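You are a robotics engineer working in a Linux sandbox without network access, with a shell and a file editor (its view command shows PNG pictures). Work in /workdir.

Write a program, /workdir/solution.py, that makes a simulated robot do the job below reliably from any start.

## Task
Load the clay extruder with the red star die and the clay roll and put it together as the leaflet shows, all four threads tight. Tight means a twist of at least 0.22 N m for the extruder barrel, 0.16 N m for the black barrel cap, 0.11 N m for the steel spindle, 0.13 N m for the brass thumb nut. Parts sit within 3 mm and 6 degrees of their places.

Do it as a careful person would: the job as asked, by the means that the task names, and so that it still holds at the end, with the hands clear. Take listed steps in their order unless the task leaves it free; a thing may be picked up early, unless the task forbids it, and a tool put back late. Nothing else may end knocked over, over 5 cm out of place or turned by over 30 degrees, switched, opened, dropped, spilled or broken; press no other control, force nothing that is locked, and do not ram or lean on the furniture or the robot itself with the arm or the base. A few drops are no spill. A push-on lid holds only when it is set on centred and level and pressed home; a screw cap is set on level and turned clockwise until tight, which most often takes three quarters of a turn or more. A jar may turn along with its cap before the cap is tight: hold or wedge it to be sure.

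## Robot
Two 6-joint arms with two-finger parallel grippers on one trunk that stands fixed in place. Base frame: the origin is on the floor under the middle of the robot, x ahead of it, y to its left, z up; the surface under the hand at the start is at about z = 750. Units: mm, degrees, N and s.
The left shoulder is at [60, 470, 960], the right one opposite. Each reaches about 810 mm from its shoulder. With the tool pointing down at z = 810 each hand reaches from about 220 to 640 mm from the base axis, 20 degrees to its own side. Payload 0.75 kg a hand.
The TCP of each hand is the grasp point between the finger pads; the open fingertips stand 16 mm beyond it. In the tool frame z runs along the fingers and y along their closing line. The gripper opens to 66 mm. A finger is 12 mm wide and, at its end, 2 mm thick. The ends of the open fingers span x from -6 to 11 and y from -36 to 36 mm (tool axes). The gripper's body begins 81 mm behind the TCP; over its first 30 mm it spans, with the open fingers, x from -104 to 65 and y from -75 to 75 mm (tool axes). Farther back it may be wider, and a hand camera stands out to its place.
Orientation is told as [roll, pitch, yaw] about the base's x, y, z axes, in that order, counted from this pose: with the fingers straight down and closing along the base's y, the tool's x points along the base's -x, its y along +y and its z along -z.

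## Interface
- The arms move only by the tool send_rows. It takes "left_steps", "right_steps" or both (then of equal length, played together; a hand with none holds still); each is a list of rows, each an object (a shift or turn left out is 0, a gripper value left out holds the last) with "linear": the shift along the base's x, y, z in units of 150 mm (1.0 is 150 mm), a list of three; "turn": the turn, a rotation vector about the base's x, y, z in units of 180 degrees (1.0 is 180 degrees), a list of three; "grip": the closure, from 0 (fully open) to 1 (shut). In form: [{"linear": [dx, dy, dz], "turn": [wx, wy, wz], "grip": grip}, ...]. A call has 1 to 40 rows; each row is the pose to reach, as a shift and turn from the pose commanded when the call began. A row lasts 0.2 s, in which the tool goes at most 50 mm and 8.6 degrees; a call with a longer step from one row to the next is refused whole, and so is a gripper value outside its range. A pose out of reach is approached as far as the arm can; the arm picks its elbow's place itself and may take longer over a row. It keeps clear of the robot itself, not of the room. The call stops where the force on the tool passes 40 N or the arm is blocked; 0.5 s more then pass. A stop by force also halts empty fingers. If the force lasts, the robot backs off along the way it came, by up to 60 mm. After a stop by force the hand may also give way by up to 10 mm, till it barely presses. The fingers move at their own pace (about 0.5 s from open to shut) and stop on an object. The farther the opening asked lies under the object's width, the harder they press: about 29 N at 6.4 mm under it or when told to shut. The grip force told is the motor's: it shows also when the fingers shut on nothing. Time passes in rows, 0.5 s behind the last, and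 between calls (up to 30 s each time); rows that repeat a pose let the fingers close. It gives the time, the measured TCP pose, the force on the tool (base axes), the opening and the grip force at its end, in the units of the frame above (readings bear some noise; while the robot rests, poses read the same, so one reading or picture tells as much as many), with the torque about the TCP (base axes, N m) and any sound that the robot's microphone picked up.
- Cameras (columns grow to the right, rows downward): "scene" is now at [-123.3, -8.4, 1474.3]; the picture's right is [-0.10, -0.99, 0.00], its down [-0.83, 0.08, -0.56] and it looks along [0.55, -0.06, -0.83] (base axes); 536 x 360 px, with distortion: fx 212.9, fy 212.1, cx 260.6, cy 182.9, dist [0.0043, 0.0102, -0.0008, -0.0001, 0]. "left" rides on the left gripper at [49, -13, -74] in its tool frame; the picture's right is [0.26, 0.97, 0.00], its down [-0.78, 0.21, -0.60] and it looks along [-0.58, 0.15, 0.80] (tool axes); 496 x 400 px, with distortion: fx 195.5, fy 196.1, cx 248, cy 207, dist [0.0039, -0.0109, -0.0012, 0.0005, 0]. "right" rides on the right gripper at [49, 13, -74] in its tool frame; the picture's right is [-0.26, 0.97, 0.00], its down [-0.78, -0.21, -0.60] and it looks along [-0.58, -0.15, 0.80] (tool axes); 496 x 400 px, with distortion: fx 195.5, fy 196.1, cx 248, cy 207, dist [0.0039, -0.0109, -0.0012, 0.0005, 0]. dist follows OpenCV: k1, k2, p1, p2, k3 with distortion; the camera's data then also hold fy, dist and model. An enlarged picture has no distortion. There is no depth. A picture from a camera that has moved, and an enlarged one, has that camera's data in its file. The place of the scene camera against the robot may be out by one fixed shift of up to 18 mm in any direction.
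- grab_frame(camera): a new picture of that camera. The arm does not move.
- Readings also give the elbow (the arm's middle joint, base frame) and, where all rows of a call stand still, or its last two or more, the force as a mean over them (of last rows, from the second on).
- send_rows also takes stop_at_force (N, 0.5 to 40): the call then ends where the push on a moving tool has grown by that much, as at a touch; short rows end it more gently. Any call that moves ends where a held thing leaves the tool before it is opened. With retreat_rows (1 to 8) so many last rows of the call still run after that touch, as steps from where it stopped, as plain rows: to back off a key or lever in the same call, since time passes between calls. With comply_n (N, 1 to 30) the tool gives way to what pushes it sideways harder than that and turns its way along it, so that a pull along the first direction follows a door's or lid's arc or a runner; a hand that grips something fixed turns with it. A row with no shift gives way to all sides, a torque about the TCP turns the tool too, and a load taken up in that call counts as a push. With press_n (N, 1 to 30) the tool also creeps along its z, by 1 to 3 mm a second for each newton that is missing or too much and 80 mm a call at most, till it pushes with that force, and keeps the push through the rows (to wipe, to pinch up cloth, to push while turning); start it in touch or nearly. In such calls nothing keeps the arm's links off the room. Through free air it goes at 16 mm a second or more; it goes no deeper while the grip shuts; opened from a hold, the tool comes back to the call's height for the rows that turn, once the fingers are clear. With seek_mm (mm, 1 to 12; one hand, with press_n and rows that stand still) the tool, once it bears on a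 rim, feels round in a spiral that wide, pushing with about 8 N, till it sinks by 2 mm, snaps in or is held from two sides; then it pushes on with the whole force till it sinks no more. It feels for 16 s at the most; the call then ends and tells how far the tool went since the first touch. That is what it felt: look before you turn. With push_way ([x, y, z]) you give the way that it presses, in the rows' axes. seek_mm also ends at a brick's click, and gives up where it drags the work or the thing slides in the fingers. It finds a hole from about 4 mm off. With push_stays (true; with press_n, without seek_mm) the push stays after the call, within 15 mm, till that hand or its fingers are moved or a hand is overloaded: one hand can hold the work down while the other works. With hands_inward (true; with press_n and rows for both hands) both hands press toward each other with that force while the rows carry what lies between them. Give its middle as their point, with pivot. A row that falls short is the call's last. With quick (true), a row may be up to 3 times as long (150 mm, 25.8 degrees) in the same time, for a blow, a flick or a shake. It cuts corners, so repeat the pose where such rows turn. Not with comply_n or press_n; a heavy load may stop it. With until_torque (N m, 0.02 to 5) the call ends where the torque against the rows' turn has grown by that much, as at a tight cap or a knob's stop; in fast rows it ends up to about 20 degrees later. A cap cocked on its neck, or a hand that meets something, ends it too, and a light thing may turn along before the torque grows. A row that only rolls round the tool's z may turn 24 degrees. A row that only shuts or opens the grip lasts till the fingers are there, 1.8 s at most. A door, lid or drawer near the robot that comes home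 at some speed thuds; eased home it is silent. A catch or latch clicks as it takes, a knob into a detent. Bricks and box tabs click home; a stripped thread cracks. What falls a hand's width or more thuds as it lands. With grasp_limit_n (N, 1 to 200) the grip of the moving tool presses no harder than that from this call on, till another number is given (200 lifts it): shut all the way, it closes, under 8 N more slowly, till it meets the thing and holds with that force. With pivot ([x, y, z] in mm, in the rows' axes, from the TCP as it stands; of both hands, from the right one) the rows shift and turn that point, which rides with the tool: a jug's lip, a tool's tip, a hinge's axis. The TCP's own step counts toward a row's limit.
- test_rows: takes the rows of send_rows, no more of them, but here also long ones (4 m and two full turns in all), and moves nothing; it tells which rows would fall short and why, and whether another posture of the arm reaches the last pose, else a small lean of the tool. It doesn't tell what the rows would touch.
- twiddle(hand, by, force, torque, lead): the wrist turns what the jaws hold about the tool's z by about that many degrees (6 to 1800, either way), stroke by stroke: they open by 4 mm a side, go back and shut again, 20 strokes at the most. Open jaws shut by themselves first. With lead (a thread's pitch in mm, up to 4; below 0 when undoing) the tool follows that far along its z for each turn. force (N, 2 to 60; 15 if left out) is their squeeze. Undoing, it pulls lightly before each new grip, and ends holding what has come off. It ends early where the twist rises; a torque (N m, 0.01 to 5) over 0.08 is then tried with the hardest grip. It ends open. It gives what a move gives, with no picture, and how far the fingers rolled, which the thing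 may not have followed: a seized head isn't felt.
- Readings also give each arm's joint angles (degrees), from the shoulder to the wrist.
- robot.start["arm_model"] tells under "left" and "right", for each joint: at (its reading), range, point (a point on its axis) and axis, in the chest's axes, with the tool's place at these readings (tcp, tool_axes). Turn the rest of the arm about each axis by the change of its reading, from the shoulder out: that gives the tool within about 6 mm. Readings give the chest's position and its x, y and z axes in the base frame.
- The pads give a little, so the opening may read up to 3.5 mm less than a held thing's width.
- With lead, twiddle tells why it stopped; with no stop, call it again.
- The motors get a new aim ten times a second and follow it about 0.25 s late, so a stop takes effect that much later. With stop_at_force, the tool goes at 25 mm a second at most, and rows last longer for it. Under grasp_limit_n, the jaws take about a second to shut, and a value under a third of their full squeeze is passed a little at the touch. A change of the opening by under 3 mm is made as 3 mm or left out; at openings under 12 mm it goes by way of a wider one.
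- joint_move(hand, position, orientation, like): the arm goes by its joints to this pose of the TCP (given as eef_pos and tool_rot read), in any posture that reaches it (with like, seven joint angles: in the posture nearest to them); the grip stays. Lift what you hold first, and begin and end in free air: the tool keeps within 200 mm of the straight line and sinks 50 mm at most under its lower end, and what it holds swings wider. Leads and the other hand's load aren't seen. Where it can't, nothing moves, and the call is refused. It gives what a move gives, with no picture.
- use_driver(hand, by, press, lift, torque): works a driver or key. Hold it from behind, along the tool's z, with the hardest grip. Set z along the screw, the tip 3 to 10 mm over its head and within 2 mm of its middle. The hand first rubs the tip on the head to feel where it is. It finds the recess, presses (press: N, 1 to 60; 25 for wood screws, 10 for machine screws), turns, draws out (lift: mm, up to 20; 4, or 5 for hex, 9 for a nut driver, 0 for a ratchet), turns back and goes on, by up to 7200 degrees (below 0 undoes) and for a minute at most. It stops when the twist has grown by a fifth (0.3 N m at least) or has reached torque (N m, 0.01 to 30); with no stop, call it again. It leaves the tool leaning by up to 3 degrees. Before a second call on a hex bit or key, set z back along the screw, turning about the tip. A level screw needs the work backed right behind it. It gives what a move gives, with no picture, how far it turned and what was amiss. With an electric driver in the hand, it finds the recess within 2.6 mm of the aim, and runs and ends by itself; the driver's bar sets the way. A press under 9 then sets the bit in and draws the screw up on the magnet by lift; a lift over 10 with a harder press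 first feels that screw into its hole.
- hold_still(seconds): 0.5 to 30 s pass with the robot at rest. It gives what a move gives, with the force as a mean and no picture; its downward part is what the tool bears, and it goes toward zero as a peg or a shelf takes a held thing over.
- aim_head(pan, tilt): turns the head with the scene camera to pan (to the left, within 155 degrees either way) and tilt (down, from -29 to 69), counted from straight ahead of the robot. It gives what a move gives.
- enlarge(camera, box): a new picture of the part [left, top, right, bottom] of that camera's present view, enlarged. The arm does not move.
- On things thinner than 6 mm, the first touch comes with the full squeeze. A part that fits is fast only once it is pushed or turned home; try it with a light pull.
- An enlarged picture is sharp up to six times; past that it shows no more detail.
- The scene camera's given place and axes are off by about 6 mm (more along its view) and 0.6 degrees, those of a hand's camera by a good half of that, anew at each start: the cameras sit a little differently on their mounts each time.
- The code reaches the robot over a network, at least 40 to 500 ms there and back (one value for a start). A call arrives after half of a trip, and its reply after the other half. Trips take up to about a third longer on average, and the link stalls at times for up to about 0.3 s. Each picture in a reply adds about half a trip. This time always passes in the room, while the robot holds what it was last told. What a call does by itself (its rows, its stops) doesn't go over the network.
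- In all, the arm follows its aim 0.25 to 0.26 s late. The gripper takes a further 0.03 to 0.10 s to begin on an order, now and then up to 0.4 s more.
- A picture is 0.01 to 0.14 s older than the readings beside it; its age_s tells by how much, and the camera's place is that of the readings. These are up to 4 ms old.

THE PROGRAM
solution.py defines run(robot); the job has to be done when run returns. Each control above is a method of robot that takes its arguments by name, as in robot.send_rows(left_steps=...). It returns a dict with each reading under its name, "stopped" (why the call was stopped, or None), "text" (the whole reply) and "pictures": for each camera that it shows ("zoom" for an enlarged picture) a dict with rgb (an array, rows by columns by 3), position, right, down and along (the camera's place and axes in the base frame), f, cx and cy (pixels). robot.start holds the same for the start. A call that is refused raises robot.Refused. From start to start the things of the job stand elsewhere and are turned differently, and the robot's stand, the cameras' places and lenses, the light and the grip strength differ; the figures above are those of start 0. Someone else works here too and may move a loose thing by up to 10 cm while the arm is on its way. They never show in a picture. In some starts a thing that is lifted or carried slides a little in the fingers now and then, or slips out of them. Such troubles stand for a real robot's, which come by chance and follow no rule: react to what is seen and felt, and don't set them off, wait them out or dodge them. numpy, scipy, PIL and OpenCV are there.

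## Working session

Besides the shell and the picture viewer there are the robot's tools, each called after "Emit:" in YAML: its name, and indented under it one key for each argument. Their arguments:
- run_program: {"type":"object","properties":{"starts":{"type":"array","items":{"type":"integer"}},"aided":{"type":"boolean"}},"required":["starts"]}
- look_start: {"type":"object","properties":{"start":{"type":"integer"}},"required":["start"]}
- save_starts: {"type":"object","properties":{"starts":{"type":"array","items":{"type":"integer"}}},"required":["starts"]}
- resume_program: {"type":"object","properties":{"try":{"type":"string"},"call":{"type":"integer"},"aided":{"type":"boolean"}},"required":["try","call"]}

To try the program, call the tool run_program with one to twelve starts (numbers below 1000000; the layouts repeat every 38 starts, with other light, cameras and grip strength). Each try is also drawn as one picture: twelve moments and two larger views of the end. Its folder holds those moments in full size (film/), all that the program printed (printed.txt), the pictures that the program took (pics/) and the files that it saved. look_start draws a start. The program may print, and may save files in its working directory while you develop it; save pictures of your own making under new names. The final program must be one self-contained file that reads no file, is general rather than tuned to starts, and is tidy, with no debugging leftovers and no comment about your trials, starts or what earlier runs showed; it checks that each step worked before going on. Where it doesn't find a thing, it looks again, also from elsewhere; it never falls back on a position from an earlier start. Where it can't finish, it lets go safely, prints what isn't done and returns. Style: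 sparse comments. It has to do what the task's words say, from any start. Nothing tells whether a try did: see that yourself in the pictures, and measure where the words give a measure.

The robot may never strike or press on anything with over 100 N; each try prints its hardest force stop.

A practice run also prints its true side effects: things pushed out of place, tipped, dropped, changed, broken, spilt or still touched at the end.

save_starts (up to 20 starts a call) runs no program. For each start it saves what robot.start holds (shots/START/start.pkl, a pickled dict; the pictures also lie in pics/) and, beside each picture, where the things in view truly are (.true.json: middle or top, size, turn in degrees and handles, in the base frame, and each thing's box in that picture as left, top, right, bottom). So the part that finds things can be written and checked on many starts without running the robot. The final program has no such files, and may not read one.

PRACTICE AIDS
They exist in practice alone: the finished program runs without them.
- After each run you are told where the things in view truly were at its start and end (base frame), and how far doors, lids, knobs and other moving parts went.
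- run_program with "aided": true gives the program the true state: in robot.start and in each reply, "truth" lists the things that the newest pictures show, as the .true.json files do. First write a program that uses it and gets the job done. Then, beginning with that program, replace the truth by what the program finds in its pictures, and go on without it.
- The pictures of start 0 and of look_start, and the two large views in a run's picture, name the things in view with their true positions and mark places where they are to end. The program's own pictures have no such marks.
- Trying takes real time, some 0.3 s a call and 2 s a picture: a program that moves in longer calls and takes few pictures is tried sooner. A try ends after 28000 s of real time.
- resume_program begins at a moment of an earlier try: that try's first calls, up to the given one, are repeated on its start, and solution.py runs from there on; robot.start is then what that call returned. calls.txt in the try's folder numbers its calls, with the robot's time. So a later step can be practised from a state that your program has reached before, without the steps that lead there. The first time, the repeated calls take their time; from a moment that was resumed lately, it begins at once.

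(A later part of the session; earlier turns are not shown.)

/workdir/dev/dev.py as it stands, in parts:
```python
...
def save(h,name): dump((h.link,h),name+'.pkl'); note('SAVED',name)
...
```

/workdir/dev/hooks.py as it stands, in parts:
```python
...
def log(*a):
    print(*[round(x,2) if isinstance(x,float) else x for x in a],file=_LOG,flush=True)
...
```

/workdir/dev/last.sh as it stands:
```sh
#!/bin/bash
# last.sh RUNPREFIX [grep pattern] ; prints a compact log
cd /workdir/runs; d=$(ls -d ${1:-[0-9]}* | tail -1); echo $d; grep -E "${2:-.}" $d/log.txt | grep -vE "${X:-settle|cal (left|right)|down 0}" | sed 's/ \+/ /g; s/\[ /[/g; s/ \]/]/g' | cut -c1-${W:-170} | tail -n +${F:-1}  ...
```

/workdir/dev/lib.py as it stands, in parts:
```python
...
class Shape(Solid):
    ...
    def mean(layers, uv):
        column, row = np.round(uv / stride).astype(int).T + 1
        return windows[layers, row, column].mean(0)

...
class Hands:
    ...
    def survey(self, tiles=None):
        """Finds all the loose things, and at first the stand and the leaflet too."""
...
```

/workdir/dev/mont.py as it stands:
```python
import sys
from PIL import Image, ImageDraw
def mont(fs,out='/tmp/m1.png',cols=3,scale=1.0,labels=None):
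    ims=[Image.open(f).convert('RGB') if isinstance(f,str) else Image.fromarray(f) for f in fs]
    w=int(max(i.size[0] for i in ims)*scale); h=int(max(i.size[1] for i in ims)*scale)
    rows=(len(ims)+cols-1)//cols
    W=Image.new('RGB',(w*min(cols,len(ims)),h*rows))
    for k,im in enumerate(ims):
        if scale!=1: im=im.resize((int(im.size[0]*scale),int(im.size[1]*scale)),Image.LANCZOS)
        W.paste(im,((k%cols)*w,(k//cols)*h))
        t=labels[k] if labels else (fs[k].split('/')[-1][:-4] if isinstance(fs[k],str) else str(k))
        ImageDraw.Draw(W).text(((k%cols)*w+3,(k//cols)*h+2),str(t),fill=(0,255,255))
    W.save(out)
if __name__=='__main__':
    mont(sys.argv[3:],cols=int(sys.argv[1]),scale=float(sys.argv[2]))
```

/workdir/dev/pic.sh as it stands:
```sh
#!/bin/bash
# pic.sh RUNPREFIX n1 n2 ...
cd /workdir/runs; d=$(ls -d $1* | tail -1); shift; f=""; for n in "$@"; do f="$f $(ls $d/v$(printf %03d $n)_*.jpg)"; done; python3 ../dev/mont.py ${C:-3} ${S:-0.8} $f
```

Emit:
run_program:
  starts: [6,2,8,1]
  aided: true

```text
start 6: the program crashed; ended at 878 s after 647 calls; force stops 0; side effects: none; picture: runs/032_start6/film.png
truly, at the start (base frame, mm): extruder stand middle [500.0, 30.0, 797.0], turned -90.0 degrees; red star die middle [555.0, 256.0, 769.0], turned 133.0 degrees; red clay roll middle [527.0, 339.0, 788.0], turned 54.0 degrees; brass piston middle [425.0, 150.0, 772.0], turned 0.0 degrees; orange handle bar middle [365.0, -136.0, 766.0], turned 69.0 degrees; white catch slide middle [323.0, 93.0, 768.0], turned 59.0 degrees; extruder barrel middle [506.0, 156.0, 783.0], turned 6.0 degrees; black barrel cap middle [564.0, -93.0, 780.0], turned -175.0 degrees; steel spindle middle [298.0, -268.0, 775.0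], turned -19.0 degrees; brass thumb nut middle [598.0, -231.0, 766.0], turned -148.0 degrees; blue round die middle [345.0, 190.0, 769.0], turned -90.0 degrees; extruder ware board middle [440.0, 30.0, 763.0], turned -90.0 degrees; yellow square die middle [345.0, 340.0, 769.0], turned -90.0 degrees; extruder leaflet middle [711.0, 33.0, 883.0], turned -91.0 degrees
truly, at the end (base frame, mm): extruder stand middle [500.0, 30.0, 797.0], turned -90.0 degrees; red star die middle [500.0, 29.0, 835.0], turned 115.0 degrees; red clay roll middle [500.0, 30.0, 872.0], turned 115.0 degrees; brass piston middle [500.0, 30.0, 912.0], turned 83.0 degrees; orange handle bar middle [500.0, 30.0, 979.0], turned 60.0 degrees; white catch slide middle [323.0, 93.0, 768.0], turned 59.0 degrees; extruder barrel middle [500.0, 30.0, 868.0], turned 98.0 degrees; black barrel cap middle [500.0, 30.0, 923.0], turned 163.0 degrees; steel spindle middle [500.0, 30.0, 960.0], turned -120.0 degrees; brass thumb nut middle [500.0, 30.0, 997.0], turned -77.0 degrees; extruder ware board middle [440.0, 30.0, 763.0], turned -90.0 degrees; extruder leaflet middle [711.0, 33.0, 883.0], turned -91.0 degrees; yellow square die middle [345.0, 340.0, 769.0], turned -90.0 degrees; blue round die middle [345.0, 190.0, 769.0], turned -90.0 degrees
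Traceback (most recent call last):
  File "solution.py", line 1818, in run
    h.do(step); save(h,step.kind.name.split()[-1])
    ~~~~^^^^^^
  File "solution.py", line 1717, in do
    self.let_go(arm, opening(grip))
    ~~~~~~~~~~~^^^^^^^^^^^^^^^^^^^^
  File "solution.py", line 1397, in let_go
    arm.line(raised_by(arm.tool, 20, back), 8)
    ~~~~~~~~^^^^^^^^^^^^^^^^^^^^^^^^^^^^^^^^^^
  File "solution.py", line 384, in line
    self.follow(self.line_path(T, self.joints, step))
                ~~~~~~~~~~~~~~^^^^^^^^^^^^^^^^^^^^^^
  File "solution.py", line 379, in line_path
    raise Trouble(f"the {self.name} arm cannot reach that far")
<run_path>.Trouble: the right arm cannot reach that far

start 2: the program crashed; ended at 515 s after 374 calls; force stops 0; side effects: none; picture: runs/032_start2/film.png
truly, at the start (base frame, mm): extruder stand middle [500.0, -70.0, 797.0], turned -90.0 degrees; red star die middle [494.0, 162.0, 769.0], turned 94.0 degrees; red clay roll middle [562.0, 145.0, 788.0], turned 17.0 degrees; brass piston middle [417.0, 236.0, 772.0], turned 147.0 degrees; orange handle bar middle [411.0, -317.0, 766.0], turned -142.0 degrees; white catch slide middle [345.0, -70.0, 768.0], turned 0.0 degrees; extruder barrel middle [484.0, 59.0, 783.0], turned -123.0 degrees; black barrel cap middle [508.0, -387.0, 780.0], turned 11.0 degrees; steel spindle middle [289.0, -181.0, 775.0], turned 139.0 degrees; brass thumb nut middle [270.0, -10.0, 762.0], turned 107.0 degrees; blue round die middle [345.0, 90.0, 769.0], turned -90.0 degrees; extruder ware board middle [440.0, -70.0, 763.0], turned -90.0 degrees; yellow square die middle [345.0, 240.0, 769.0], turned -90.0 degrees; extruder leaflet middle [736.0, -43.0, 883.0], turned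 -92.0 degrees
truly, at the end (base frame, mm): extruder stand middle [498.0, -68.0, 797.0], turned -90.0 degrees; red star die middle [498.0, -69.0, 835.0], turned 159.0 degrees; red clay roll middle [499.0, -68.0, 872.0], turned 52.0 degrees; brass piston middle [498.0, -69.0, 912.0], turned -106.0 degrees; orange handle bar middle [411.0, -317.0, 766.0], turned -142.0 degrees; white catch slide middle [345.0, -70.0, 768.0], turned 0.0 degrees; extruder barrel middle [498.0, -68.0, 868.0], turned 111.0 degrees; black barrel cap middle [498.0, -68.0, 928.0], turned -35.0 degrees; steel spindle middle [292.0, -179.0, 775.0], turned 54.0 degrees; brass thumb nut middle [270.0, -10.0, 762.0], turned 107.0 degrees; extruder ware board middle [440.0, -70.0, 763.0], turned -90.0 degrees; extruder leaflet middle [736.0, -43.0, 883.0], turned -92.0 degrees; blue round die middle [345.0, 90.0, 769.0], turned -90.0 degrees; yellow square die middle [345.0, 240.0, 769.0], turned -90.0 degrees
Traceback (most recent call last):
  File "solution.py", line 1818, in run
    h.do(step); save(h,step.kind.name.split()[-1])
    ~~~~^^^^^^
  File "solution.py", line 1717, in do
    self.let_go(arm, opening(grip))
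    ~~~~~~~~~~~^^^^^^^^^^^^^^^^^^^^
  File "solution.py", line 1397, in let_go
    arm.line(raised_by(arm.tool, 20, back), 8)
    ~~~~~~~~^^^^^^^^^^^^^^^^^^^^^^^^^^^^^^^^^^
  File "solution.py", line 384, in line
    self.follow(self.line_path(T, self.joints, step))
                ~~~~~~~~~~~~~~^^^^^^^^^^^^^^^^^^^^^^
  File "solution.py", line 379, in line_path
    raise Trouble(f"the {self.name} arm cannot reach that far")
<run_path>.Trouble: the right arm cannot reach that far

start 8: the program crashed; ended at 723 s after 416 calls; force stops 0; side effects: ex cap is still touched; picture: runs/032_start8/film.png
truly, at the start (base frame, mm): extruder stand middle [550.0, 80.0, 797.0], turned -90.0 degrees; red star die middle [482.0, 272.0, 769.0], turned 27.0 degrees; red clay roll middle [473.0, 375.0, 788.0], turned -66.0 degrees; brass piston middle [553.0, 249.0, 772.0], turned -123.0 degrees; orange handle bar middle [475.0, -254.0, 766.0], turned -146.0 degrees; white catch slide middle [456.0, -133.0, 768.0], turned -78.0 degrees; extruder barrel middle [552.0, 417.0, 783.0], turned 71.0 degrees; black barrel cap middle [317.0, -186.0, 777.0], turned 119.0 degrees; steel spindle middle [556.0, -48.0, 775.0], turned 46.0 degrees; brass thumb nut middle [320.0, -94.0, 762.0], turned -53.0 degrees; yellow square die middle [395.0, 390.0, 769.0], turned -90.0 degrees; blue round die middle [395.0, 240.0, 769.0], turned -90.0 degrees; extruder ware board middle [490.0, 80.0, 763.0], turned -90.0 degrees; extruder leaflet middle [764.0, 135.0, 883.0], turned -89.0 degrees
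truly, at the end (base frame, mm): extruder stand middle [551.0, 81.0, 797.0], turned -90.0 degrees; red star die middle [551.0, 81.0, 835.0], turned 21.0 degrees; red clay roll middle [550.0, 80.0, 872.0], turned 29.0 degrees; brass piston middle [553.0, 249.0, 772.0], turned -123.0 degrees; orange handle bar middle [476.0, -254.0, 766.0], turned -146.0 degrees; white catch slide middle [456.0, -133.0, 768.0], turned -78.0 degrees; extruder barrel middle [551.0, 81.0, 868.0], turned 120.0 degrees; black barrel cap middle [549.0, 83.0, 938.0], turned -142.0 degrees; steel spindle middle [559.0, -49.0, 775.0], turned -8.0 degrees; brass thumb nut middle [319.0, -94.0, 762.0], turned -54.0 degrees; extruder ware board middle [490.0, 80.0, 763.0], turned -90.0 degrees; extruder leaflet middle [764.0, 135.0, 883.0], turned -89.0 degrees; blue round die middle [395.0, 240.0, 769.0], turned -90.0 degrees
Traceback (most recent call last):
  File "solution.py", line 1818, in run
    h.do(step); save(h,step.kind.name.split()[-1])
    ~~~~^^^^^^
  File "solution.py", line 1722, in do
    self.screw(step)
    ~~~~~~~~~~^^^^^^
  File "solution.py", line 1640, in screw
    raise Trouble(f"the {kind.name} does not get tight")
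<run_path>.Trouble: the barrel cap does not get tight

start 1: the program crashed; ended at 392 s after 283 calls; force stops 0; side effects: ex piston is still touched; picture: runs/032_start1/film.png
truly, at the start (base frame, mm): extruder stand middle [550.0, -20.0, 797.0], turned -90.0 degrees; red star die middle [319.0, 232.0, 760.0], turned 125.0 degrees; red clay roll middle [408.0, 84.0, 788.0], turned -77.0 degrees; brass piston middle [580.0, 257.0, 772.0], turned 107.0 degrees; orange handle bar middle [521.0, -329.0, 766.0], turned -85.0 degrees; white catch slide middle [576.0, 136.0, 768.0], turned 50.0 degrees; extruder barrel middle [470.0, 309.0, 783.0], turned -14.0 degrees; black barrel cap middle [499.0, -164.0, 780.0], turned 7.0 degrees; steel spindle middle [604.0, -314.0, 775.0], turned 105.0 degrees; brass thumb nut middle [336.0, -131.0, 766.0], turned 54.0 degrees; blue round die middle [395.0, 140.0, 769.0], turned -90.0 degrees; yellow square die middle [395.0, 290.0, 769.0], turned -90.0 degrees; extruder ware board middle [490.0, -20.0, 763.0], turned -90.0 degrees; extruder leaflet middle [774.0, -4.0, 883.0], turned -92.0 degrees
truly, at the end (base frame, mm): extruder stand middle [551.0, -20.0, 797.0], turned -90.0 degrees; red clay roll middle [550.0, -20.0, 872.0], turned -47.0 degrees; brass piston middle [579.0, 257.0, 819.0], turned 105.0 degrees; orange handle bar middle [521.0, -329.0, 766.0], turned -85.0 degrees; white catch slide middle [576.0, 136.0, 768.0], turned 50.0 degrees; extruder barrel middle [551.0, -20.0, 868.0], turned 119.0 degrees; black barrel cap middle [499.0, -164.0, 780.0], turned 7.0 degrees; steel spindle middle [608.0, -304.0, 775.0], turned 75.0 degrees; brass thumb nut middle [336.0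, -131.0, 766.0], turned 54.0 degrees; yellow square die middle [395.0, 290.0, 769.0], turned -90.0 degrees; blue round die middle [395.0, 140.0, 769.0], turned -90.0 degrees; extruder ware board middle [490.0, -20.0, 763.0], turned -90.0 degrees; extruder leaflet middle [774.0, -4.0, 883.0], turned -92.0 degrees
Traceback (most recent call last):
  File "solution.py", line 1818, in run
    h.do(step); save(h,step.kind.name.split()[-1])
    ~~~~^^^^^^
  File "solution.py", line 1707, in do
    tool = self.bring(arm, grip, step)
  File "solution.py", line 1576, in bring
    raise Trouble(f"the {step.kind.name} cannot be put in place as it is held")
<run_path>.Trouble: the piston cannot be put in place as it is held
```

```bash
cd /workdir/dev; ./last.sh 032_start6 | awk '/SAVED cap/{p=1} p'
```

```text
377|541 SAVED cap
survey sli0.94 bar0.89 die0.97 die1.00 nut0.92 spi0.82
386|543 plan spindle 5.84 3.77 right -90 [0. 0. 43.] None
390|550 look v31 spindle 0.63 [-1. -2.3 0.6] [-1.6 0.7 -2.4]
397|557 shut 28.8 32.3
401|561 look v32 spindle 0.75 [0.1 0.1 0.2] [-0.1 -0.6 1.4]
401|561 hold 28.8 [-0.67 -0.31 -0.35] [-0.23 -0.57 -0.32]
401|561 placing 1.95 [47.46 37.05 91.76 0.79 -38.23 -0.35]
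405|566 look v33 barrel cap 0.82 [0. 0.1 -0.] [1.3 0.8 0.4]
410|571 look v34 spindle 0.81 [-0.5 0.6 0.] [-0.1 0.2 -0.5]
410|571 hold 28.8 [-0.61 0.02 -0.21] [-0.23 0.24 -0.25]
412|573 over [0.3 -0.69 14.52] [-0.51 0.14 -0.01]
415|575 rest 171.91 T(0,0) z171-242 yaw-120 tilt0
417|578 first T(0,0) z170-242 yaw-172 tilt0
421|582 placed T(0,0) z170-242 yaw-172 tilt0
421|582 strokes left -40 4.56 90 [56.28 38.83 55.68 -35.78 64.89 65.04] [35.8 38.64 56.01 35.71 64.54 -64.77]
428|592 look v35 spindle 0.7 [-0. 0. -0.] [-2.6 0.3 0.1]
429|592 height 172.02 T(0,0) z170-242 yaw-172 tilt0
436|603 stroke 937.52 28.8 [0.03 -0.23 0.14] [0.64 1. 0.81] [] T(0,0) z170-242 yaw99 tilt0
438|611 stroke 847.52 28.8 [-0.02 -0.2 0.2] [0.54 1.2 -0.08] [] T(0,0) z170-241 yaw9 tilt0
440|619 stroke 757.52 28.8 [0.03 -0.25 0.14] [0.65 1.9 -0.77] [] T(0,0) z169-241 yaw-80 tilt0
442|627 stroke 667.52 28.8 [-0.02 -0.22 0.18] [0.65 1.61 -0.87] [] T(0,0) z169-240 yaw-169 tilt0
444|635 stroke 577.52 28.8 [0. -0.16 0.18] [0.84 0.91 0.53] [] T(0,0) z168-240 yaw101 tilt0
446|643 stroke 487.52 28.8 [-0.04 -0.22 0.17] [0.64 0.81 -0.27] [] T(0,0) z168-240 yaw12 tilt0
448|652 stroke 397.52 28.8 [-0.02 -0.24 0.18] [0.53 1.2 0.42] [] T(0,0) z168-239 yaw-78 tilt0
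450|660 stroke 307.52 28.8 [0.01 -0.15 0.18] [0.74 1.3 -0.26] [] T(0,0) z167-239 yaw-168 tilt0
452|667 stroke 217.52 28.8 [-0.04 -0.23 0.15] [0.83 1.39 -0.08] [] T(0,0) z167-239 yaw103 tilt0
454|675 stroke 127.52 28.8 [-0.02 -0.19 0.16] [0.83 1.49 0.44] [] T(0,0) z167-238 yaw13 tilt0
456|683 stroke 37.52 28.8 [0.06 -0.15 0.15] [0.63 1.4 -0.66] [] T(0,0) z166-238 yaw-77 tilt0
458|689 stroke 27.52 28.8 [0.22 0.11 0.22] [-1.37 -0.23 0.2] [] T(0,0) z166-238 yaw-86 tilt0
460|690 stroke 17.52 28.8 [0.26 0.09 0.2] [-1.14 0.17 0.18] [] T(0,0) z166-238 yaw-96 tilt0
462|692 stroke 7.52 28.8 [0.27 0.15 0.2] [-1.12 0.21 0.59] [] T(0,0) z166-238 yaw-107 tilt0
464|694 stroke -2.48 28.8 [0.27 0.13 0.14] [-0.64 0.88 0.51] [] T(0,0) z166-238 yaw-117 tilt0
466|695 stroke -12.48 28.8 [0.03 -0.22 0.06] [-0.26 1.29 0.34] [] T(0,0) z166-238 yaw-127 tilt0
468|696 stroke -22.48 28.8 [-0.01 -0.16 0.09] [-0.13 1.41 0.2] [] T(0,0) z166-238 yaw-137 tilt0
470|698 stroke -32.48 28.8 [-0.03 -0.2 0.17] [0.37 1.36 0.37] [] T(0,0) z166-238 yaw-147 tilt0
472|700 stroke -42.48 28.8 [0.03 -0.13 0.15] [0.55 1.53 0.37] [] T(0,0) z166-237 yaw-157 tilt0
474|701 stroke -52.48 28.8 [-0.03 -0.15 0.17] [0.83 1.69 0.45] [] T(0,0) z166-237 yaw-167 tilt0
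476|706 stroke -62.48 28.8 [0.2 0.1 0.21] [-1.36 -0.12 -0.51] [] T(0,0) z166-237 yaw-176 tilt0
478|708 stroke -72.48 28.8 [0.22 0.11 0.17] [-1.42 0.39 -0.52] [] T(0,0) z166-237 yaw174 tilt0
480|709 stroke -82.48 28.8 [0.22 0.15 0.15] [-1.02 0.42 -0.41] [] T(0,0) z166-237 yaw164 tilt0
482|711 stroke -92.48 28.8 [0.27 0.15 0.12] [-0.64 0.88 -0.4] [] T(0,0) z166-237 yaw153 tilt0
484|712 stroke -102.48 28.8 [0.06 -0.26 0.06] [-0.38 1.18 -0.56] [] T(0,0) z166-237 yaw143 tilt0
486|714 stroke -112.48 28.8 [0.08 -0.18 0.13] [-0.03 1.51 -0.4] [] T(0,0) z166-237 yaw133 tilt0
488|715 stroke -122.48 28.8 [-0.08 -0.19 0.16] [0.17 1.26 -0.33] [] T(0,0) z166-237 yaw124 tilt0
490|717 stroke -132.48 28.8 [0.01 -0.12 0.12] [0.94 1.41 -0.33] [] T(0,0) z166-237 yaw114 tilt0
492|718 stroke -142.48 28.8 [-0.02 -0.11 0.15] [0.93 1.59 -0.25] [] T(0,0) z166-237 yaw104 tilt0
494|724 stroke -152.48 28.8 [0.18 -0.09 0.14] [-1.28 -0.13 -0.02] [] T(0,0) z165-237 yaw94 tilt0
496|725 stroke -162.48 28.8 [0.21 0.06 0.18] [-1.32 0.29 -0.03] [] T(0,0) z165-237 yaw84 tilt0
498|727 stroke -172.48 28.8 [0.24 0.2 0.19] [-1.31 0.63 -0.01] [] T(0,0) z165-237 yaw74 tilt0
500|728 stroke -182.48 28.8 [0.26 0.15 0.13] [-0.84 0.89 0.] [] T(0,0) z165-237 yaw64 tilt0
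502|730 stroke -192.48 28.8 [0.08 -0.3 0.09] [-0.38 1.48 -0.26] [] T(0,0) z165-237 yaw53 tilt0
504|731 stroke -202.48 28.8 [-0.05 -0.21 0.1] [-0.12 1.24 -0.31] [] T(0,0) z165-237 yaw44 tilt0
506|732 stroke -212.48 28.8 [-0.08 -0.2 0.13] [0.28 1.66 -0.03] [] T(0,0) z165-237 yaw34 tilt0
508|734 stroke -222.48 28.8 [0.02 -0.08 0.15] [0.45 1.72 -0.13] [] T(0,0) z165-237 yaw24 tilt0
510|736 stroke -232.48 28.8 [0.07 -0.16 0.15] [0.93 1.98 -0.05] [] T(0,0) z165-237 yaw14 tilt0
512|741 stroke -242.48 28.8 [-0.15 -0.13 0.02] [-1.65 -0.11 -0.06] [] T(0,0) z165-237 yaw4 tilt0
514|742 stroke -252.48 28.8 [0.23 0.11 0.22] [-1.53 -0.11 -0.21] [] T(0,0) z165-237 yaw-6 tilt0
516|744 stroke -262.48 28.8 [0.23 0.16 0.17] [-1.23 0.32 0.14] [] T(0,0) z165-237 yaw-16 tilt0
518|745 stroke -272.48 28.8 [0.17 0.19 0.1] [-1.03 0.81 -0.19] [] T(0,0) z165-236 yaw-26 tilt0
520|747 stroke -282.48 28.8 [-0.12 -0.07 0.14] [-0.85 0.93 -0.42] [] T(0,0) z165-236 yaw-36 tilt0
522|748 stroke -292.48 28.8 [-0.1 -0.17 0.1] [-0.12 1.42 -0.22] [] T(0,0) z165-236 yaw-46 tilt0
524|750 stroke -302.48 28.8 [0.19 0.19 0.06] [0.37 1.26 -0.29] [] T(0,0) z165-236 yaw-57 tilt0
526|751 stroke -312.48 28.8 [-0.08 -0.19 0.12] [0.55 1.53 -0.55] [] T(0,0) z165-236 yaw-66 tilt0
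528|753 stroke -322.48 28.8 [0. -0.19 0.21] [1.13 1.89 -0.23] [] T(0,0) z165-236 yaw-76 tilt0
530|758 stroke -332.48 28.8 [0.21 0.1 0.18] [-0.97 -0.53 0.04] [] T(0,0) z165-236 yaw-86 tilt0
532|760 stroke -342.48 28.8 [0.24 0.07 0.2] [-0.83 -0.13 -0.12] [] T(0,0) z165-236 yaw-96 tilt0
534|761 stroke -352.48 28.8 [-0.02 -0.06 0.16] [-0.42 0.1 0.23] [] T(0,0) z165-236 yaw-106 tilt0
536|762 stroke -362.48 28.8 [0.15 0.19 0.31] [-0.45 0.47 -0.01] [np.float64(0.16)] T(0,0) z165-236 yaw-116 tilt0
538|764 stroke -372.48 28.8 [-0.01 -0.08 0.35] [0.32 0.26 -0.14] [np.float64(0.19999999999999998)] T(0,0) z165-236 yaw-120 tilt0
545|772 look v36 spindle 0.71 [0. -0. 0.] [1. 0.2 -0.1]
546|772 screwed 164.86 T(0,0) z165-236 yaw-120 tilt0
548|773 look v37 spindle 0.78 [-0. 0. 60.4] [0. -0.1 -0.2]
548|773 SAVED spindle
survey sli0.94 bar0.88 die0.97 die0.99 nut0.93
558|776 plan handle bar 7.94 3.49 right -40 [0. 0. 9.95] None
562|783 look v39 handle bar 0.78 [-0.1 0. 2.1] [-2.3 2.2 0.1]
568|789 shut 21.2 32.2
572|793 look v40 handle bar 0.74 [2.8 -2.1 -0.3] [1.1 0.3 1.8]
572|793 hold 21.2 [0.08 0.53 -0.57] [0.09 -3.45 -0.47]
572|793 placing 1.84 [44.57 43.69 43.34 10.57 57.85 -17.39]
573|793 refused [39.01 19.26 124.05 -89.8 -16.65 64.23] [40.76 43.11 44.63 12.28 52.21 -19.21]
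574|793 refused [39.01 19.26 124.05 -89.8 -16.65 64.23] [39.88 31.18 84.34 -38.76 17.78 22.51]
579|799 look v41 spindle 0.58 [0. -0. 0.] [1.2 -3. -0.3]
584|804 look v42 handle bar 0.69 [-0.6 -0.6 0.1] [-0.6 -0.9 -3.1]
584|804 hold 21.2 [2.94 0.67 1.33] [0.79 -3.22 -0.99]
587|807 over [-0.35 -0.4 26.6] [-0.14 -0.25 0.14]
593|818 down 1 [-0.04 0.7 3.04] [0.12 0.03 0.04] [-14.5 -13.5 -5.8]
595|819 rest 215.16 T(0,0) z209-230 yaw61 tilt5
599|824 placed T(0,0) z213-225 yaw60 tilt0
599|824 SAVED bar
survey sli0.94 die0.97 die0.99 nut0.92
608|826 plan thumb nut 9.19 4.99 right -40 [0. 0. 10.45] None
612|834 look v44 thumb nut 0.93 [0.1 2.2 0.] [-1. 0.4 -0.3]
622|846 shut 25.6 32.8
626|850 look v45 thumb nut 0.98 [-0.1 -0.6 0.] [0.2 -0.3 0.2]
626|850 hold 25.6 [0.12 0.4 0.55] [-28.63 -0.79 -34.64]
626|850 placing 2.48 [43.38 41.47 44.79 14.33 57.04 -23.09]
631|856 look v46 spindle 0.68 [0. 0. 0.] [-0.1 0.3 -0.1]
636|860 look v47 thumb nut 0.92 [4.8 0.6 0.2] [0. 0.6 -4.2]
636|860 hold 25.6 [2.3 0.46 3.71] [-29.62 -5.65 -34.19]
638|862 over [-0.37 -0.42 6.82] [-0.45 0.16 0.01]
641|869 down 1 [0.11 0.54 3.89] [0.54 -0.3 -0.38] [-13.7 -12.7 -5.6]
642|874 down 2 [0.52 1.32 -0.68] [0.3 -0.1 -0.22] [-4.4 -3.1 -2.7]
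643|874 rest 231.32 T(0,-1) z231-244 yaw-40 tilt0
645|875 first T(0,0) z230-244 yaw-77 tilt0
```

```bash
cd /workdir/dev; ./last.sh 032_start8 | awk '/SAVED roll/{p=1} p' | head -42; N=8 ./last.sh 032_start1;  N=14 ./last.sh 032_start2; for s in 6 2 8 1; do ./last.sh 032_start$s "stroke.*\[[0-9.]+|stroke.*np.float" | grep -v "\[\]" ; done
```

```text
248|392 SAVED roll
survey sli0.75 bar0.74 die0.97 die0.55[213] cap0.73 nut0.85 pis0.41[211] spi0.75
257|395 plan piston 4.68 3.63 left -90 [0. 0. 7.] None
261|404 look v19 piston 0.56 [-0. -0.2 6.] [10.8 4.5 0.]
269|414 shut 35.5 32.6
273|418 look v20 piston 0.65 [0.7 4.1 -0.5] [-0.8 -3.8 -0.4]
273|418 hold 35.5 [-0.43 -3.77 0.52] [1.96 5.17 0.63]
273|418 placing 2.07 [37.17 42.23 104. -3.23 -61.5 2.53]
278|424 look v21 barrel 0.83 [-0. -0.1 0.] [-0.3 -0.2 -0.1]
283|430 look v22 piston 0.8 [-0.5 -0.7 -0.] [0.1 0.3 0.1]
283|430 hold 35.5 [-0.92 -3.73 0.71] [1.98 4.2 0.68]
290|438 over [-0.47 -1.11 18.13] [0.22 0.28 0.06]
292|444 down 1 [-1.62 -2.81 15.98] [-0.06 -0.26 -0.35] [1.9 -1.2 -3.3]
294|450 down 1 [-1.8 -2.91 15.87] [-0.48 -0.31 -0.27] [10. -6.4 -5.7]
295|455 down 2 [-1.3 -3.28 15.74] [-0.31 -0.57 -0.46] [1.4 -1.1 -3.7]
296|460 down 3 [-1.36 -3.18 15.85] [-0.25 -0.5 -0.16] [8.8 -5.4 -5.1]
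297|465 down 4 [-1.29 -3.2 15.76] [-0.37 -0.52 -0.36] [9.6 -6.5 -5.]
298|469 down 5 [-0.9 -3.31 15.87] [-0.48 -0.44 -0.37] [8.7 -6.1 -4.6]
299|474 down 6 [-1.02 -3.27 15.93] [-0.36 -0.28 -0.36] [9.2 -8. -4.8]
300|474 rest 157.93 T(3,168) z0-24 yaw-123 tilt0
304|478 placed T(3,168) z0-24 yaw-123 tilt0
304|478 SAVED piston
survey sli0.74 bar0.73 die0.97 die0.54[228] cap0.74 nut0.85 spi0.77
313|483 plan barrel cap 11.02 4.41 left -52 [0. 0. 24.91] None
317|492 look v24 barrel cap 0.82 [-0.4 -1.7 -0.1] [0.4 0.1 -0.]
325|502 shut 46.8 32.7
329|506 look v25 barrel cap 0.97 [-0. 0.7 0.] [0.5 0.4 0.2]
329|506 hold 46.8 [1.13 0.52 -0.24] [-82.46 0.33 -65.33]
329|506 placing 2.87 [52.88 47.82 52.23 -52.82 71.34 87.47]
333|512 look v26 barrel 0.7 [0.1 -0.1 0.] [1.2 -1.2 0.]
338|517 look v27 barrel cap 0.93 [0.2 -0.7 0.] [-0.1 -0.1 0.1]
338|517 hold 46.8 [1.4 0.66 -0.37] [-82.04 -0.18 -65.83]
341|521 over [0.51 -0.08 9.52] [0.02 0.21 -0.1]
343|527 down 1 [0.87 0.17 9.46] [-0.13 -0.17 -0.33] [-10.8 15.1 1.7]
344|532 down 2 [0.89 -0.07 9.27] [-0.45 -0.29 0.28] [-10.5 15.8 2.8]
345|536 down 3 [1.12 -0.25 9.18] [-0.17 -0.29 -0.21] [-11.1 15.7 2.6]
346|541 down 4 [0.84 0.3 9.08] [-0.6 -0.45 0.03] [-11.5 17.1 2.3]
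347|546 down 5 [0.97 0. 9.24] [-0.48 -0.18 -0.02] [-12.1 15.7 2.1]
348|550 down 6 [1.07 -0.1 9.28] [-0.48 -0.41 0.2] [-10.6 16.4 2.7]
349|550 rest 158.28 T(1,-1) z157-198 yaw-112 tilt1
351|554 first T(0,-1) z158-198 yaw173 tilt0
355|559 placed T(0,-1) z157-198 yaw173 tilt1
032_start1
258|368 placed T(-1,0) z84-140 yaw-47 tilt0
258|368 SAVED roll
survey sli0.87 bar0.86 die0.96 die0.99 cap0.81 nut0.99 pis0.82 spi0.72
267|370 plan piston 10.77 3.73 left -40 [0. 0. 21.45] None
271|378 look v19 piston 0.96 [-0. -0.1 -0.] [0.8 -0.6 0.4]
279|387 shut 13.0 21.1
283|392 look v20 piston 0.87 [-4.2 -0. -0.] [0.5 -0.7 1.6]
283|392 hold 13.0 [-0.57 0.66 -0.29] [-54.76 -3.51 -71.]
032_start2
333|476 SAVED piston
survey sli0.75 bar0.70 die0.96 die0.99 cap0.77 nut0.81 spi0.84
342|479 plan barrel cap 5.56 4.16 right -15 [0. 0. 23.5] None
346|485 look v24 barrel cap 0.83 [0.1 0.2 -0.1] [0.5 0.1 0.]
354|495 shut 46.8 20.6
358|499 look v25 barrel cap 0.9 [-0. 0.2 0.] [1.7 0.4 1.4]
358|499 hold 46.8 [0.22 0.3 0.42] [4.14 0.69 14.21]
358|499 placing 1.78 [42.39 40.99 52.04 0.99 71.2 -2.75]
361|502 look v26 barrel 0.75 [0. -0. -0.] [-0.3 -1.7 0.2]
366|506 look v27 barrel cap 0.95 [0.1 -0.1 0.] [0.2 0.2 -0.]
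366|506 hold 46.8 [0.15 0.26 0.58] [4.11 0.56 14.22]
368|509 over [-0.56 -0.02 8.5] [-0.16 0.03 -0.01]
370|510 rest 149.31 T(0,0) z149-189 yaw40 tilt0
372|513 first T(0,0) z148-188 yaw-35 tilt0
032_start6
198|298 stroke -5.0 50.8 [0.4 -0.05 0.54] [0.15 0.75 -0.32] [np.float64(0.38)] 
370|534 stroke -15.0 46.4 [-0.11 -0.27 0.8] [-0.66 0.13 -0.69] [np.float64(0.6000000000000001)] 
536|762 stroke -362.48 28.8 [0.15 0.19 0.31] [-0.45 0.47 -0.01] [np.float64(0.16)] T(0,0) z165-236 yaw-116 tilt0
538|764 stroke -372.48 28.8 [-0.01 -0.08 0.35] [0.32 0.26 -0.14] [np.float64(0.19999999999999998)] T(0,0) z165-236 yaw-120 tilt0
032_start2
223|365 stroke -5.0 51.4 [0.32 0.02 0.33] [-0.89 -0.24 0.34] [np.float64(0.18000000000000002)] 
224|366 stroke -15.0 51.4 [0.2 0.06 0.3] [-0.57 -0.06 0.05] [np.float64(0.15)] 
225|367 stroke -25.0 51.1 [0.17 -0.01 0.63] [-0.59 0.13 0.15] [np.float64(0.48)] 
032_start8
193|328 stroke -5.0 51.2 [0.06 -0.25 0.37] [0.1 1.72 0.08] [np.float64(0.22)] 
194|330 stroke -15.0 50.8 [0.13 -0.25 0.52] [0.32 1.88 -0.08] [np.float64(0.37)] 
396|688 stroke -205.0 47.0 [0.1 0.04 0.25] [-0.1 -0.68 -1.5] [np.float64(0.12)] 
397|690 stroke -215.0 47.0 [0. -0.1 0.06] [-0.14 -0.56 -1.04] [np.float64(0.12)] 
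398|691 stroke -225.0 47.0 [0.15 0.09 0.12] [-0.29 0.23 -0.7] [np.float64(0.12)] 
399|693 stroke -235.0 47.0 [0.15 0.12 0.03] [0.13 -0.14 -1.28] [np.float64(0.12)] 
400|694 stroke -245.0 47.0 [-0.02 -0.07 0.09] [-0.23 0.19 -1.46] [np.float64(0.12)] 
401|696 stroke -255.0 47.0 [-0.06 -0.12 0.12] [0.02 1.42 -0.82] [np.float64(0.12)] 
402|697 stroke -265.0 47.0 [0.04 -0.14 0.11] [-0.25 1.36 -0.91] [np.float64(0.12)] 
403|699 stroke -275.0 47.0 [0.01 -0.1 0.14] [-0.83 1.23 -0.56] [np.float64(0.12)] 
404|700 stroke -285.0 47.0 [0.08 0. 0.05] [-1.59 -0.18 0.1] [np.float64(0.12)] 
405|702 stroke -295.0 47.0 [0.02 -0.08 0.18] [-2.05 -0.98 -0.55] [np.float64(0.12)] 
406|703 stroke -305.0 47.0 [0.04 -0.07 0.17] [-1.08 0.19 -0.42] [np.float64(0.12)] 
407|710 stroke -315.0 46.4 [0.12 0. 0.11] [1.29 -0.16 -0.87] [np.float64(0.12)] 
408|711 stroke -325.0 46.4 [-0.06 -0.11 -0.01] [0.9 -0.21 -0.35] [np.float64(0.12)] 
409|712 stroke -335.0 46.4 [0.13 0.04 0.12] [1.25 -0.27 -0.38] [np.float64(0.12)] 
410|714 stroke -345.0 46.4 [0.18 0.09 0.12] [0.79 -0.28 -0.85] [np.float64(0.12)] 
411|716 stroke -355.0 46.4 [0.11 0.12 0.09] [-0.16 0.24 -0.32] [np.float64(0.12)] 
412|717 stroke -365.0 46.4 [-0.05 -0.14 0.07] [-0.43 0.49 -0.09] [np.float64(0.12)] 
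413|718 stroke -375.0 46.4 [0. -0.06 0.07] [0.44 -0.34 -0.35] [np.float64(0.12)] 
414|720 stroke -385.0 46.4 [-0.01 -0.12 0.11] [0.43 0.41 -0.55] [np.float64(0.12)] 
415|722 stroke -395.0 46.4 [0.07 -0.1 0.16] [0.36 0.16 0.2] [np.float64(0.12)] 
416|723 stroke -405.0 46.4 [0.02 -0.1 0.11] [-0.12 0.92 0.17] [np.float64(0.12)] 
032_start1
201|308 stroke -12.72 51.2 [0.28 -0.04 0.46] [-1.23 0.92 -1.33] [np.float64(0.28)] 
202|310 stroke -22.72 51.2 [0.2 -0.04 0.31] [-1.69 1.24 -0.99] [np.float64(0.13)] 
203|311 stroke -32.72 51.2 [-0.05 0.09 0.48] [-1.23 2.14 -0.55] [np.float64(0.3)] 
204|312 stroke -42.72 51.0 [0.15 0.05 0.29] [-2.84 2.05 -0.46] [np.float64(0.3)] 
205|314 stroke -52.72 51.6 [-0.11 0.1 0.29] [-0.95 2.91 -0.35] [np.float64(0.3)] 
206|319 stroke -62.72 51.0 [-0.19 0.22 0.53] [-0.08 -1.31 -0.48] [np.float64(0.34)] 
```

```bash
cd /workdir/dev
./last.sh 032_start8 survey; python3 - <<'EOF'
from PIL import Image
import glob
fs=[sorted(glob.glob(f'/workdir/runs/032_start{s}/v*survey.jpg'))[k] for s,k in((8,1),(8,4))]
ims=[Image.open(f).crop((130,120,990,560)) for f in fs]
W=Image.new('RGB',(1290,1320))
for k,i in enumerate(ims): W.paste(i.resize((1290,660),Image.LANCZOS),(0,660*k))
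W.save('/tmp/m1.png')
EOF
```

```text
032_start8
survey sta0.91 sli0.77 bar0.70 die0.97 die0.55 die1.00 rol0.97 cap0.72 bar0.77 nut0.86 pis0.84 spi0.77
survey sli0.74 bar0.70 die0.97 die0.52[495] die1.00 rol0.97 cap0.74 bar0.78 nut0.74[416] pis0.43[222] spi0.77
survey sli0.74 bar0.69 die0.96 die0.52[496] rol0.99 cap0.71 bar0.79 nut0.75[416] pis0.41[222] spi0.71
survey sli0.74 bar0.73 die0.97 die0.56[212] rol0.99 cap0.74 nut0.85 pis0.41[222] spi0.76
survey sli0.75 bar0.74 die0.97 die0.55[213] cap0.73 nut0.85 pis0.41[211] spi0.75
survey sli0.74 bar0.73 die0.97 die0.54[228] cap0.74 nut0.85 spi0.77
```

View /tmp/m1.png

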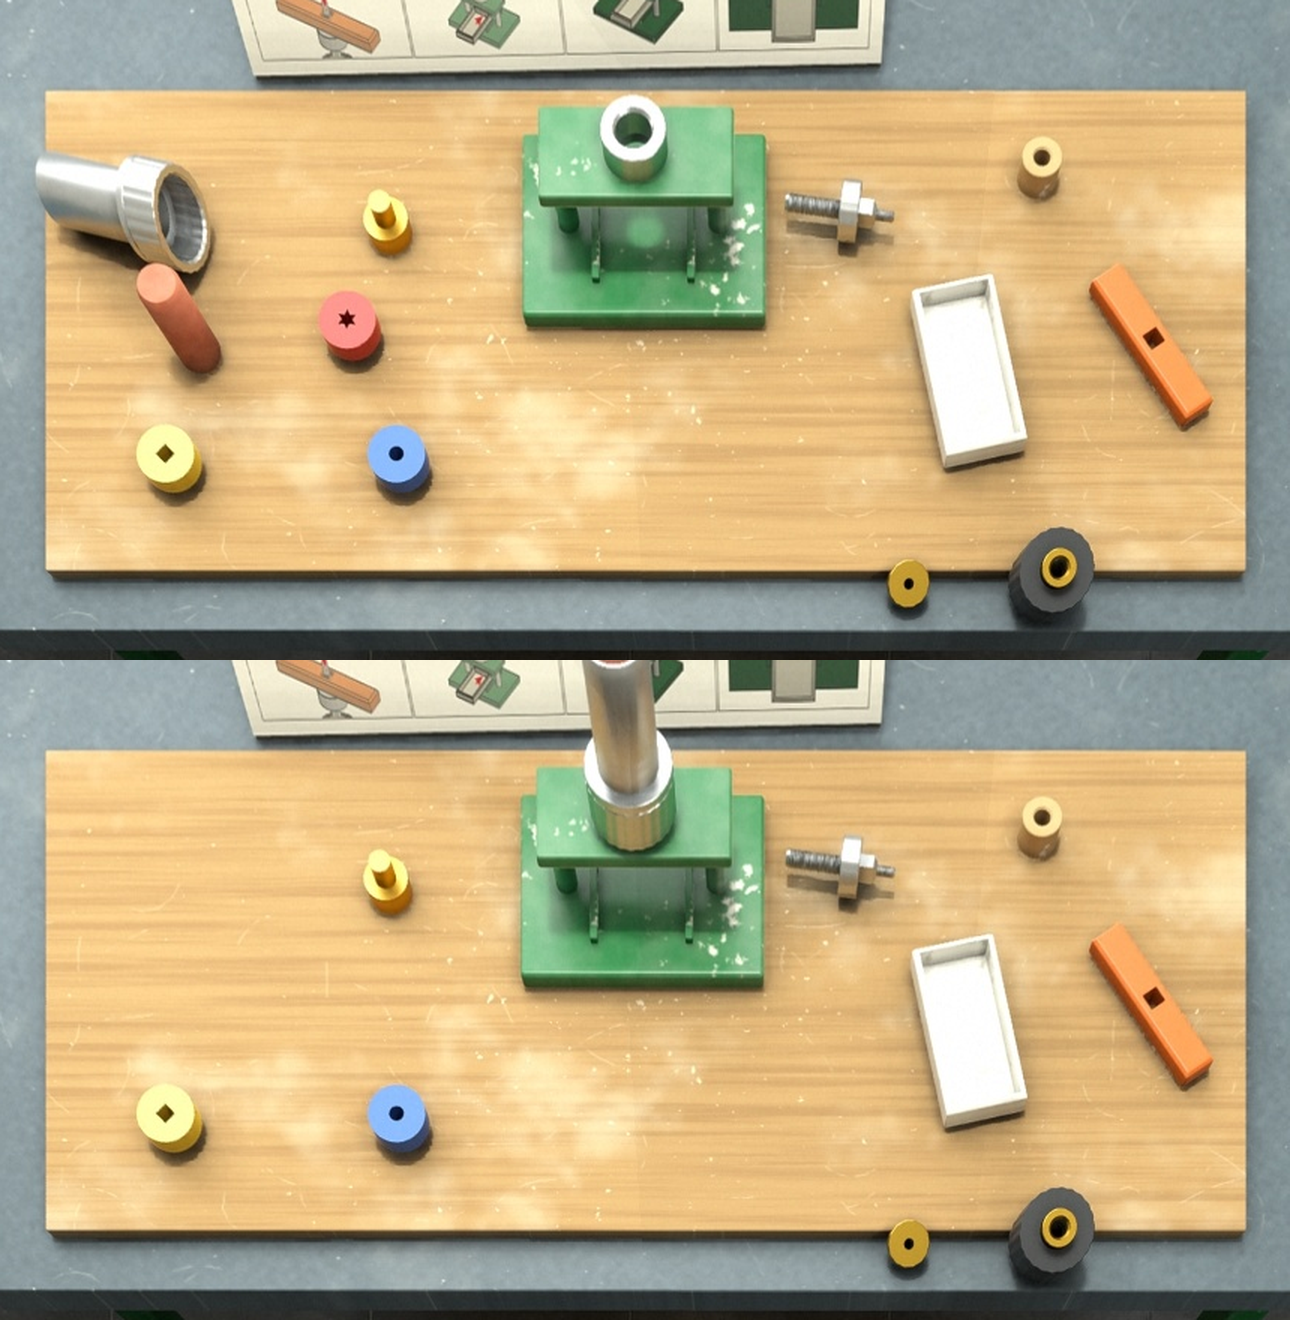

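```bash
cd /workdir/runs; python3 - <<'EOF'
import re,glob,numpy as np
np.set_printoptions(precision=2,suppress=True)
for f in sorted(glob.glob('032_*/log.txt')):
    R=[]
    for l in open(f):
        if 'settle' in l:
            a=[np.array(x.split(),float) for x in re.findall(r'\[([^\]]*)\]',l)]
            R.append(np.concatenate(a))
    R=np.array(R); st,mv,b=R[:,3:9],R[:,9:15],R[:,15:21]
    out=[]
    for j in range(6):
        m=np.abs(st[:,j])>0.12; idle=np.abs(st[:,j])<0.03
        e=(mv-st)[:,j]
        out.append(f"j{j+1} n{m.sum()} dir{np.mean(e[m]*np.sign(st[m,j])):+.2f} mean{e[m].mean():+.2f} sd{e[m].std():.2f} idle{e[idle].mean():+.2f}/{e[idle].std():.2f}" if m.sum()>1 and idle.sum() else f"j{j+1} n{m.sum()} dir{np.mean(e[m]*np.sign(st[m,j])) if m.any() else 0:+.2f} sd{e.std():.2f}")
    print(f[:11],len(R)); print('  '+'\n  '.join(out))
EOF
for s in 6 2 8 1; do grep -h " over " 032_start$s/log.txt | sed 's/ \+/ /g' | cut -d' ' -f3-6 | tr '\n' ' '; echo; done
```

```text
032_start1/ 20
  j1 n6 dir-0.07 mean-0.07 sd0.09 idle+0.01/0.04
  j2 n3 dir-0.05 mean-0.05 sd0.01 idle+0.01/0.05
  j3 n14 dir-0.14 mean-0.18 sd0.18 idle+0.06/0.11
  j4 n16 dir-0.12 mean-0.03 sd0.24 idle-0.15/0.00
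  j5 n16 dir-0.06 mean+0.06 sd0.17 idle-0.03/0.00
  j6 n14 dir-0.05 sd0.14
032_start2/ 49
  j1 n3 dir+0.08 mean+0.04 sd0.08 idle-0.01/0.02
  j2 n3 dir-0.14 mean-0.14 sd0.06 idle-0.00/0.05
  j3 n20 dir-0.17 mean-0.04 sd0.32 idle+0.06/0.16
  j4 n33 dir-0.07 mean-0.09 sd0.26 idle+0.05/0.03
  j5 n46 dir-0.09 mean+0.06 sd0.32 idle-0.03/0.00
  j6 n34 dir-0.08 mean+0.04 sd0.28 idle-0.04/0.04
032_start6/ 55
  j1 n16 dir-0.09 mean-0.01 sd0.12 idle-0.00/0.03
  j2 n4 dir-0.09 mean-0.09 sd0.19 idle+0.01/0.07
  j3 n24 dir-0.11 mean-0.05 sd0.27 idle+0.02/0.12
  j4 n39 dir-0.13 mean-0.04 sd0.29 idle-0.18/0.00
  j5 n50 dir-0.05 mean+0.07 sd0.24 idle-0.23/0.04
  j6 n38 dir-0.12 mean+0.00 sd0.24 idle+0.00/0.03
032_start8/ 35
  j1 n6 dir-0.06 mean-0.01 sd0.08 idle+0.01/0.04
  j2 n5 dir-0.23 mean-0.23 sd0.18 idle+0.00/0.07
  j3 n17 dir-0.26 mean-0.01 sd0.33 idle-0.02/0.07
  j4 n24 dir-0.04 mean+0.02 sd0.27 idle+0.02/0.02
  j5 n32 dir-0.10 mean+0.03 sd0.27 idle+0.05/0.00
  j6 n21 dir-0.08 mean-0.01 sd0.24 idle-0.02/0.03
[-0.53 -0.65 10.6 ] [ 0.14 0.39 17.53] [ 0.42 0.34 43.23] [-0.43 0.59 15.05] [ [-0.75 -0.91 8.16] [-0.52 [ 0.3 -0.69 14.52] [-0.35 -0.4 26.6 ] [-0.37 -0.42 6.82] [-0.45 
[ 0.44 1.09 12.12] [ 0.27 0.23 20.06] [-0.17 -1.42 39.54] [-0.39 [ 0.17 -0.08 11.89] [-0.56 -0.02 8.5 ] 
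[-0.41 0.41 11.6 ] [-0.68 0.3 17.66] [ [ 0.35 0.65 42.66] [-0.47 -1.11 18.13] [0.22 [ 0.51 -0.08 9.52] 
[ 0.36 -0.02 14.51] [-0.18 0.09 16.81] [ [-0.04 -0.62 39.69] [-0.05 
```

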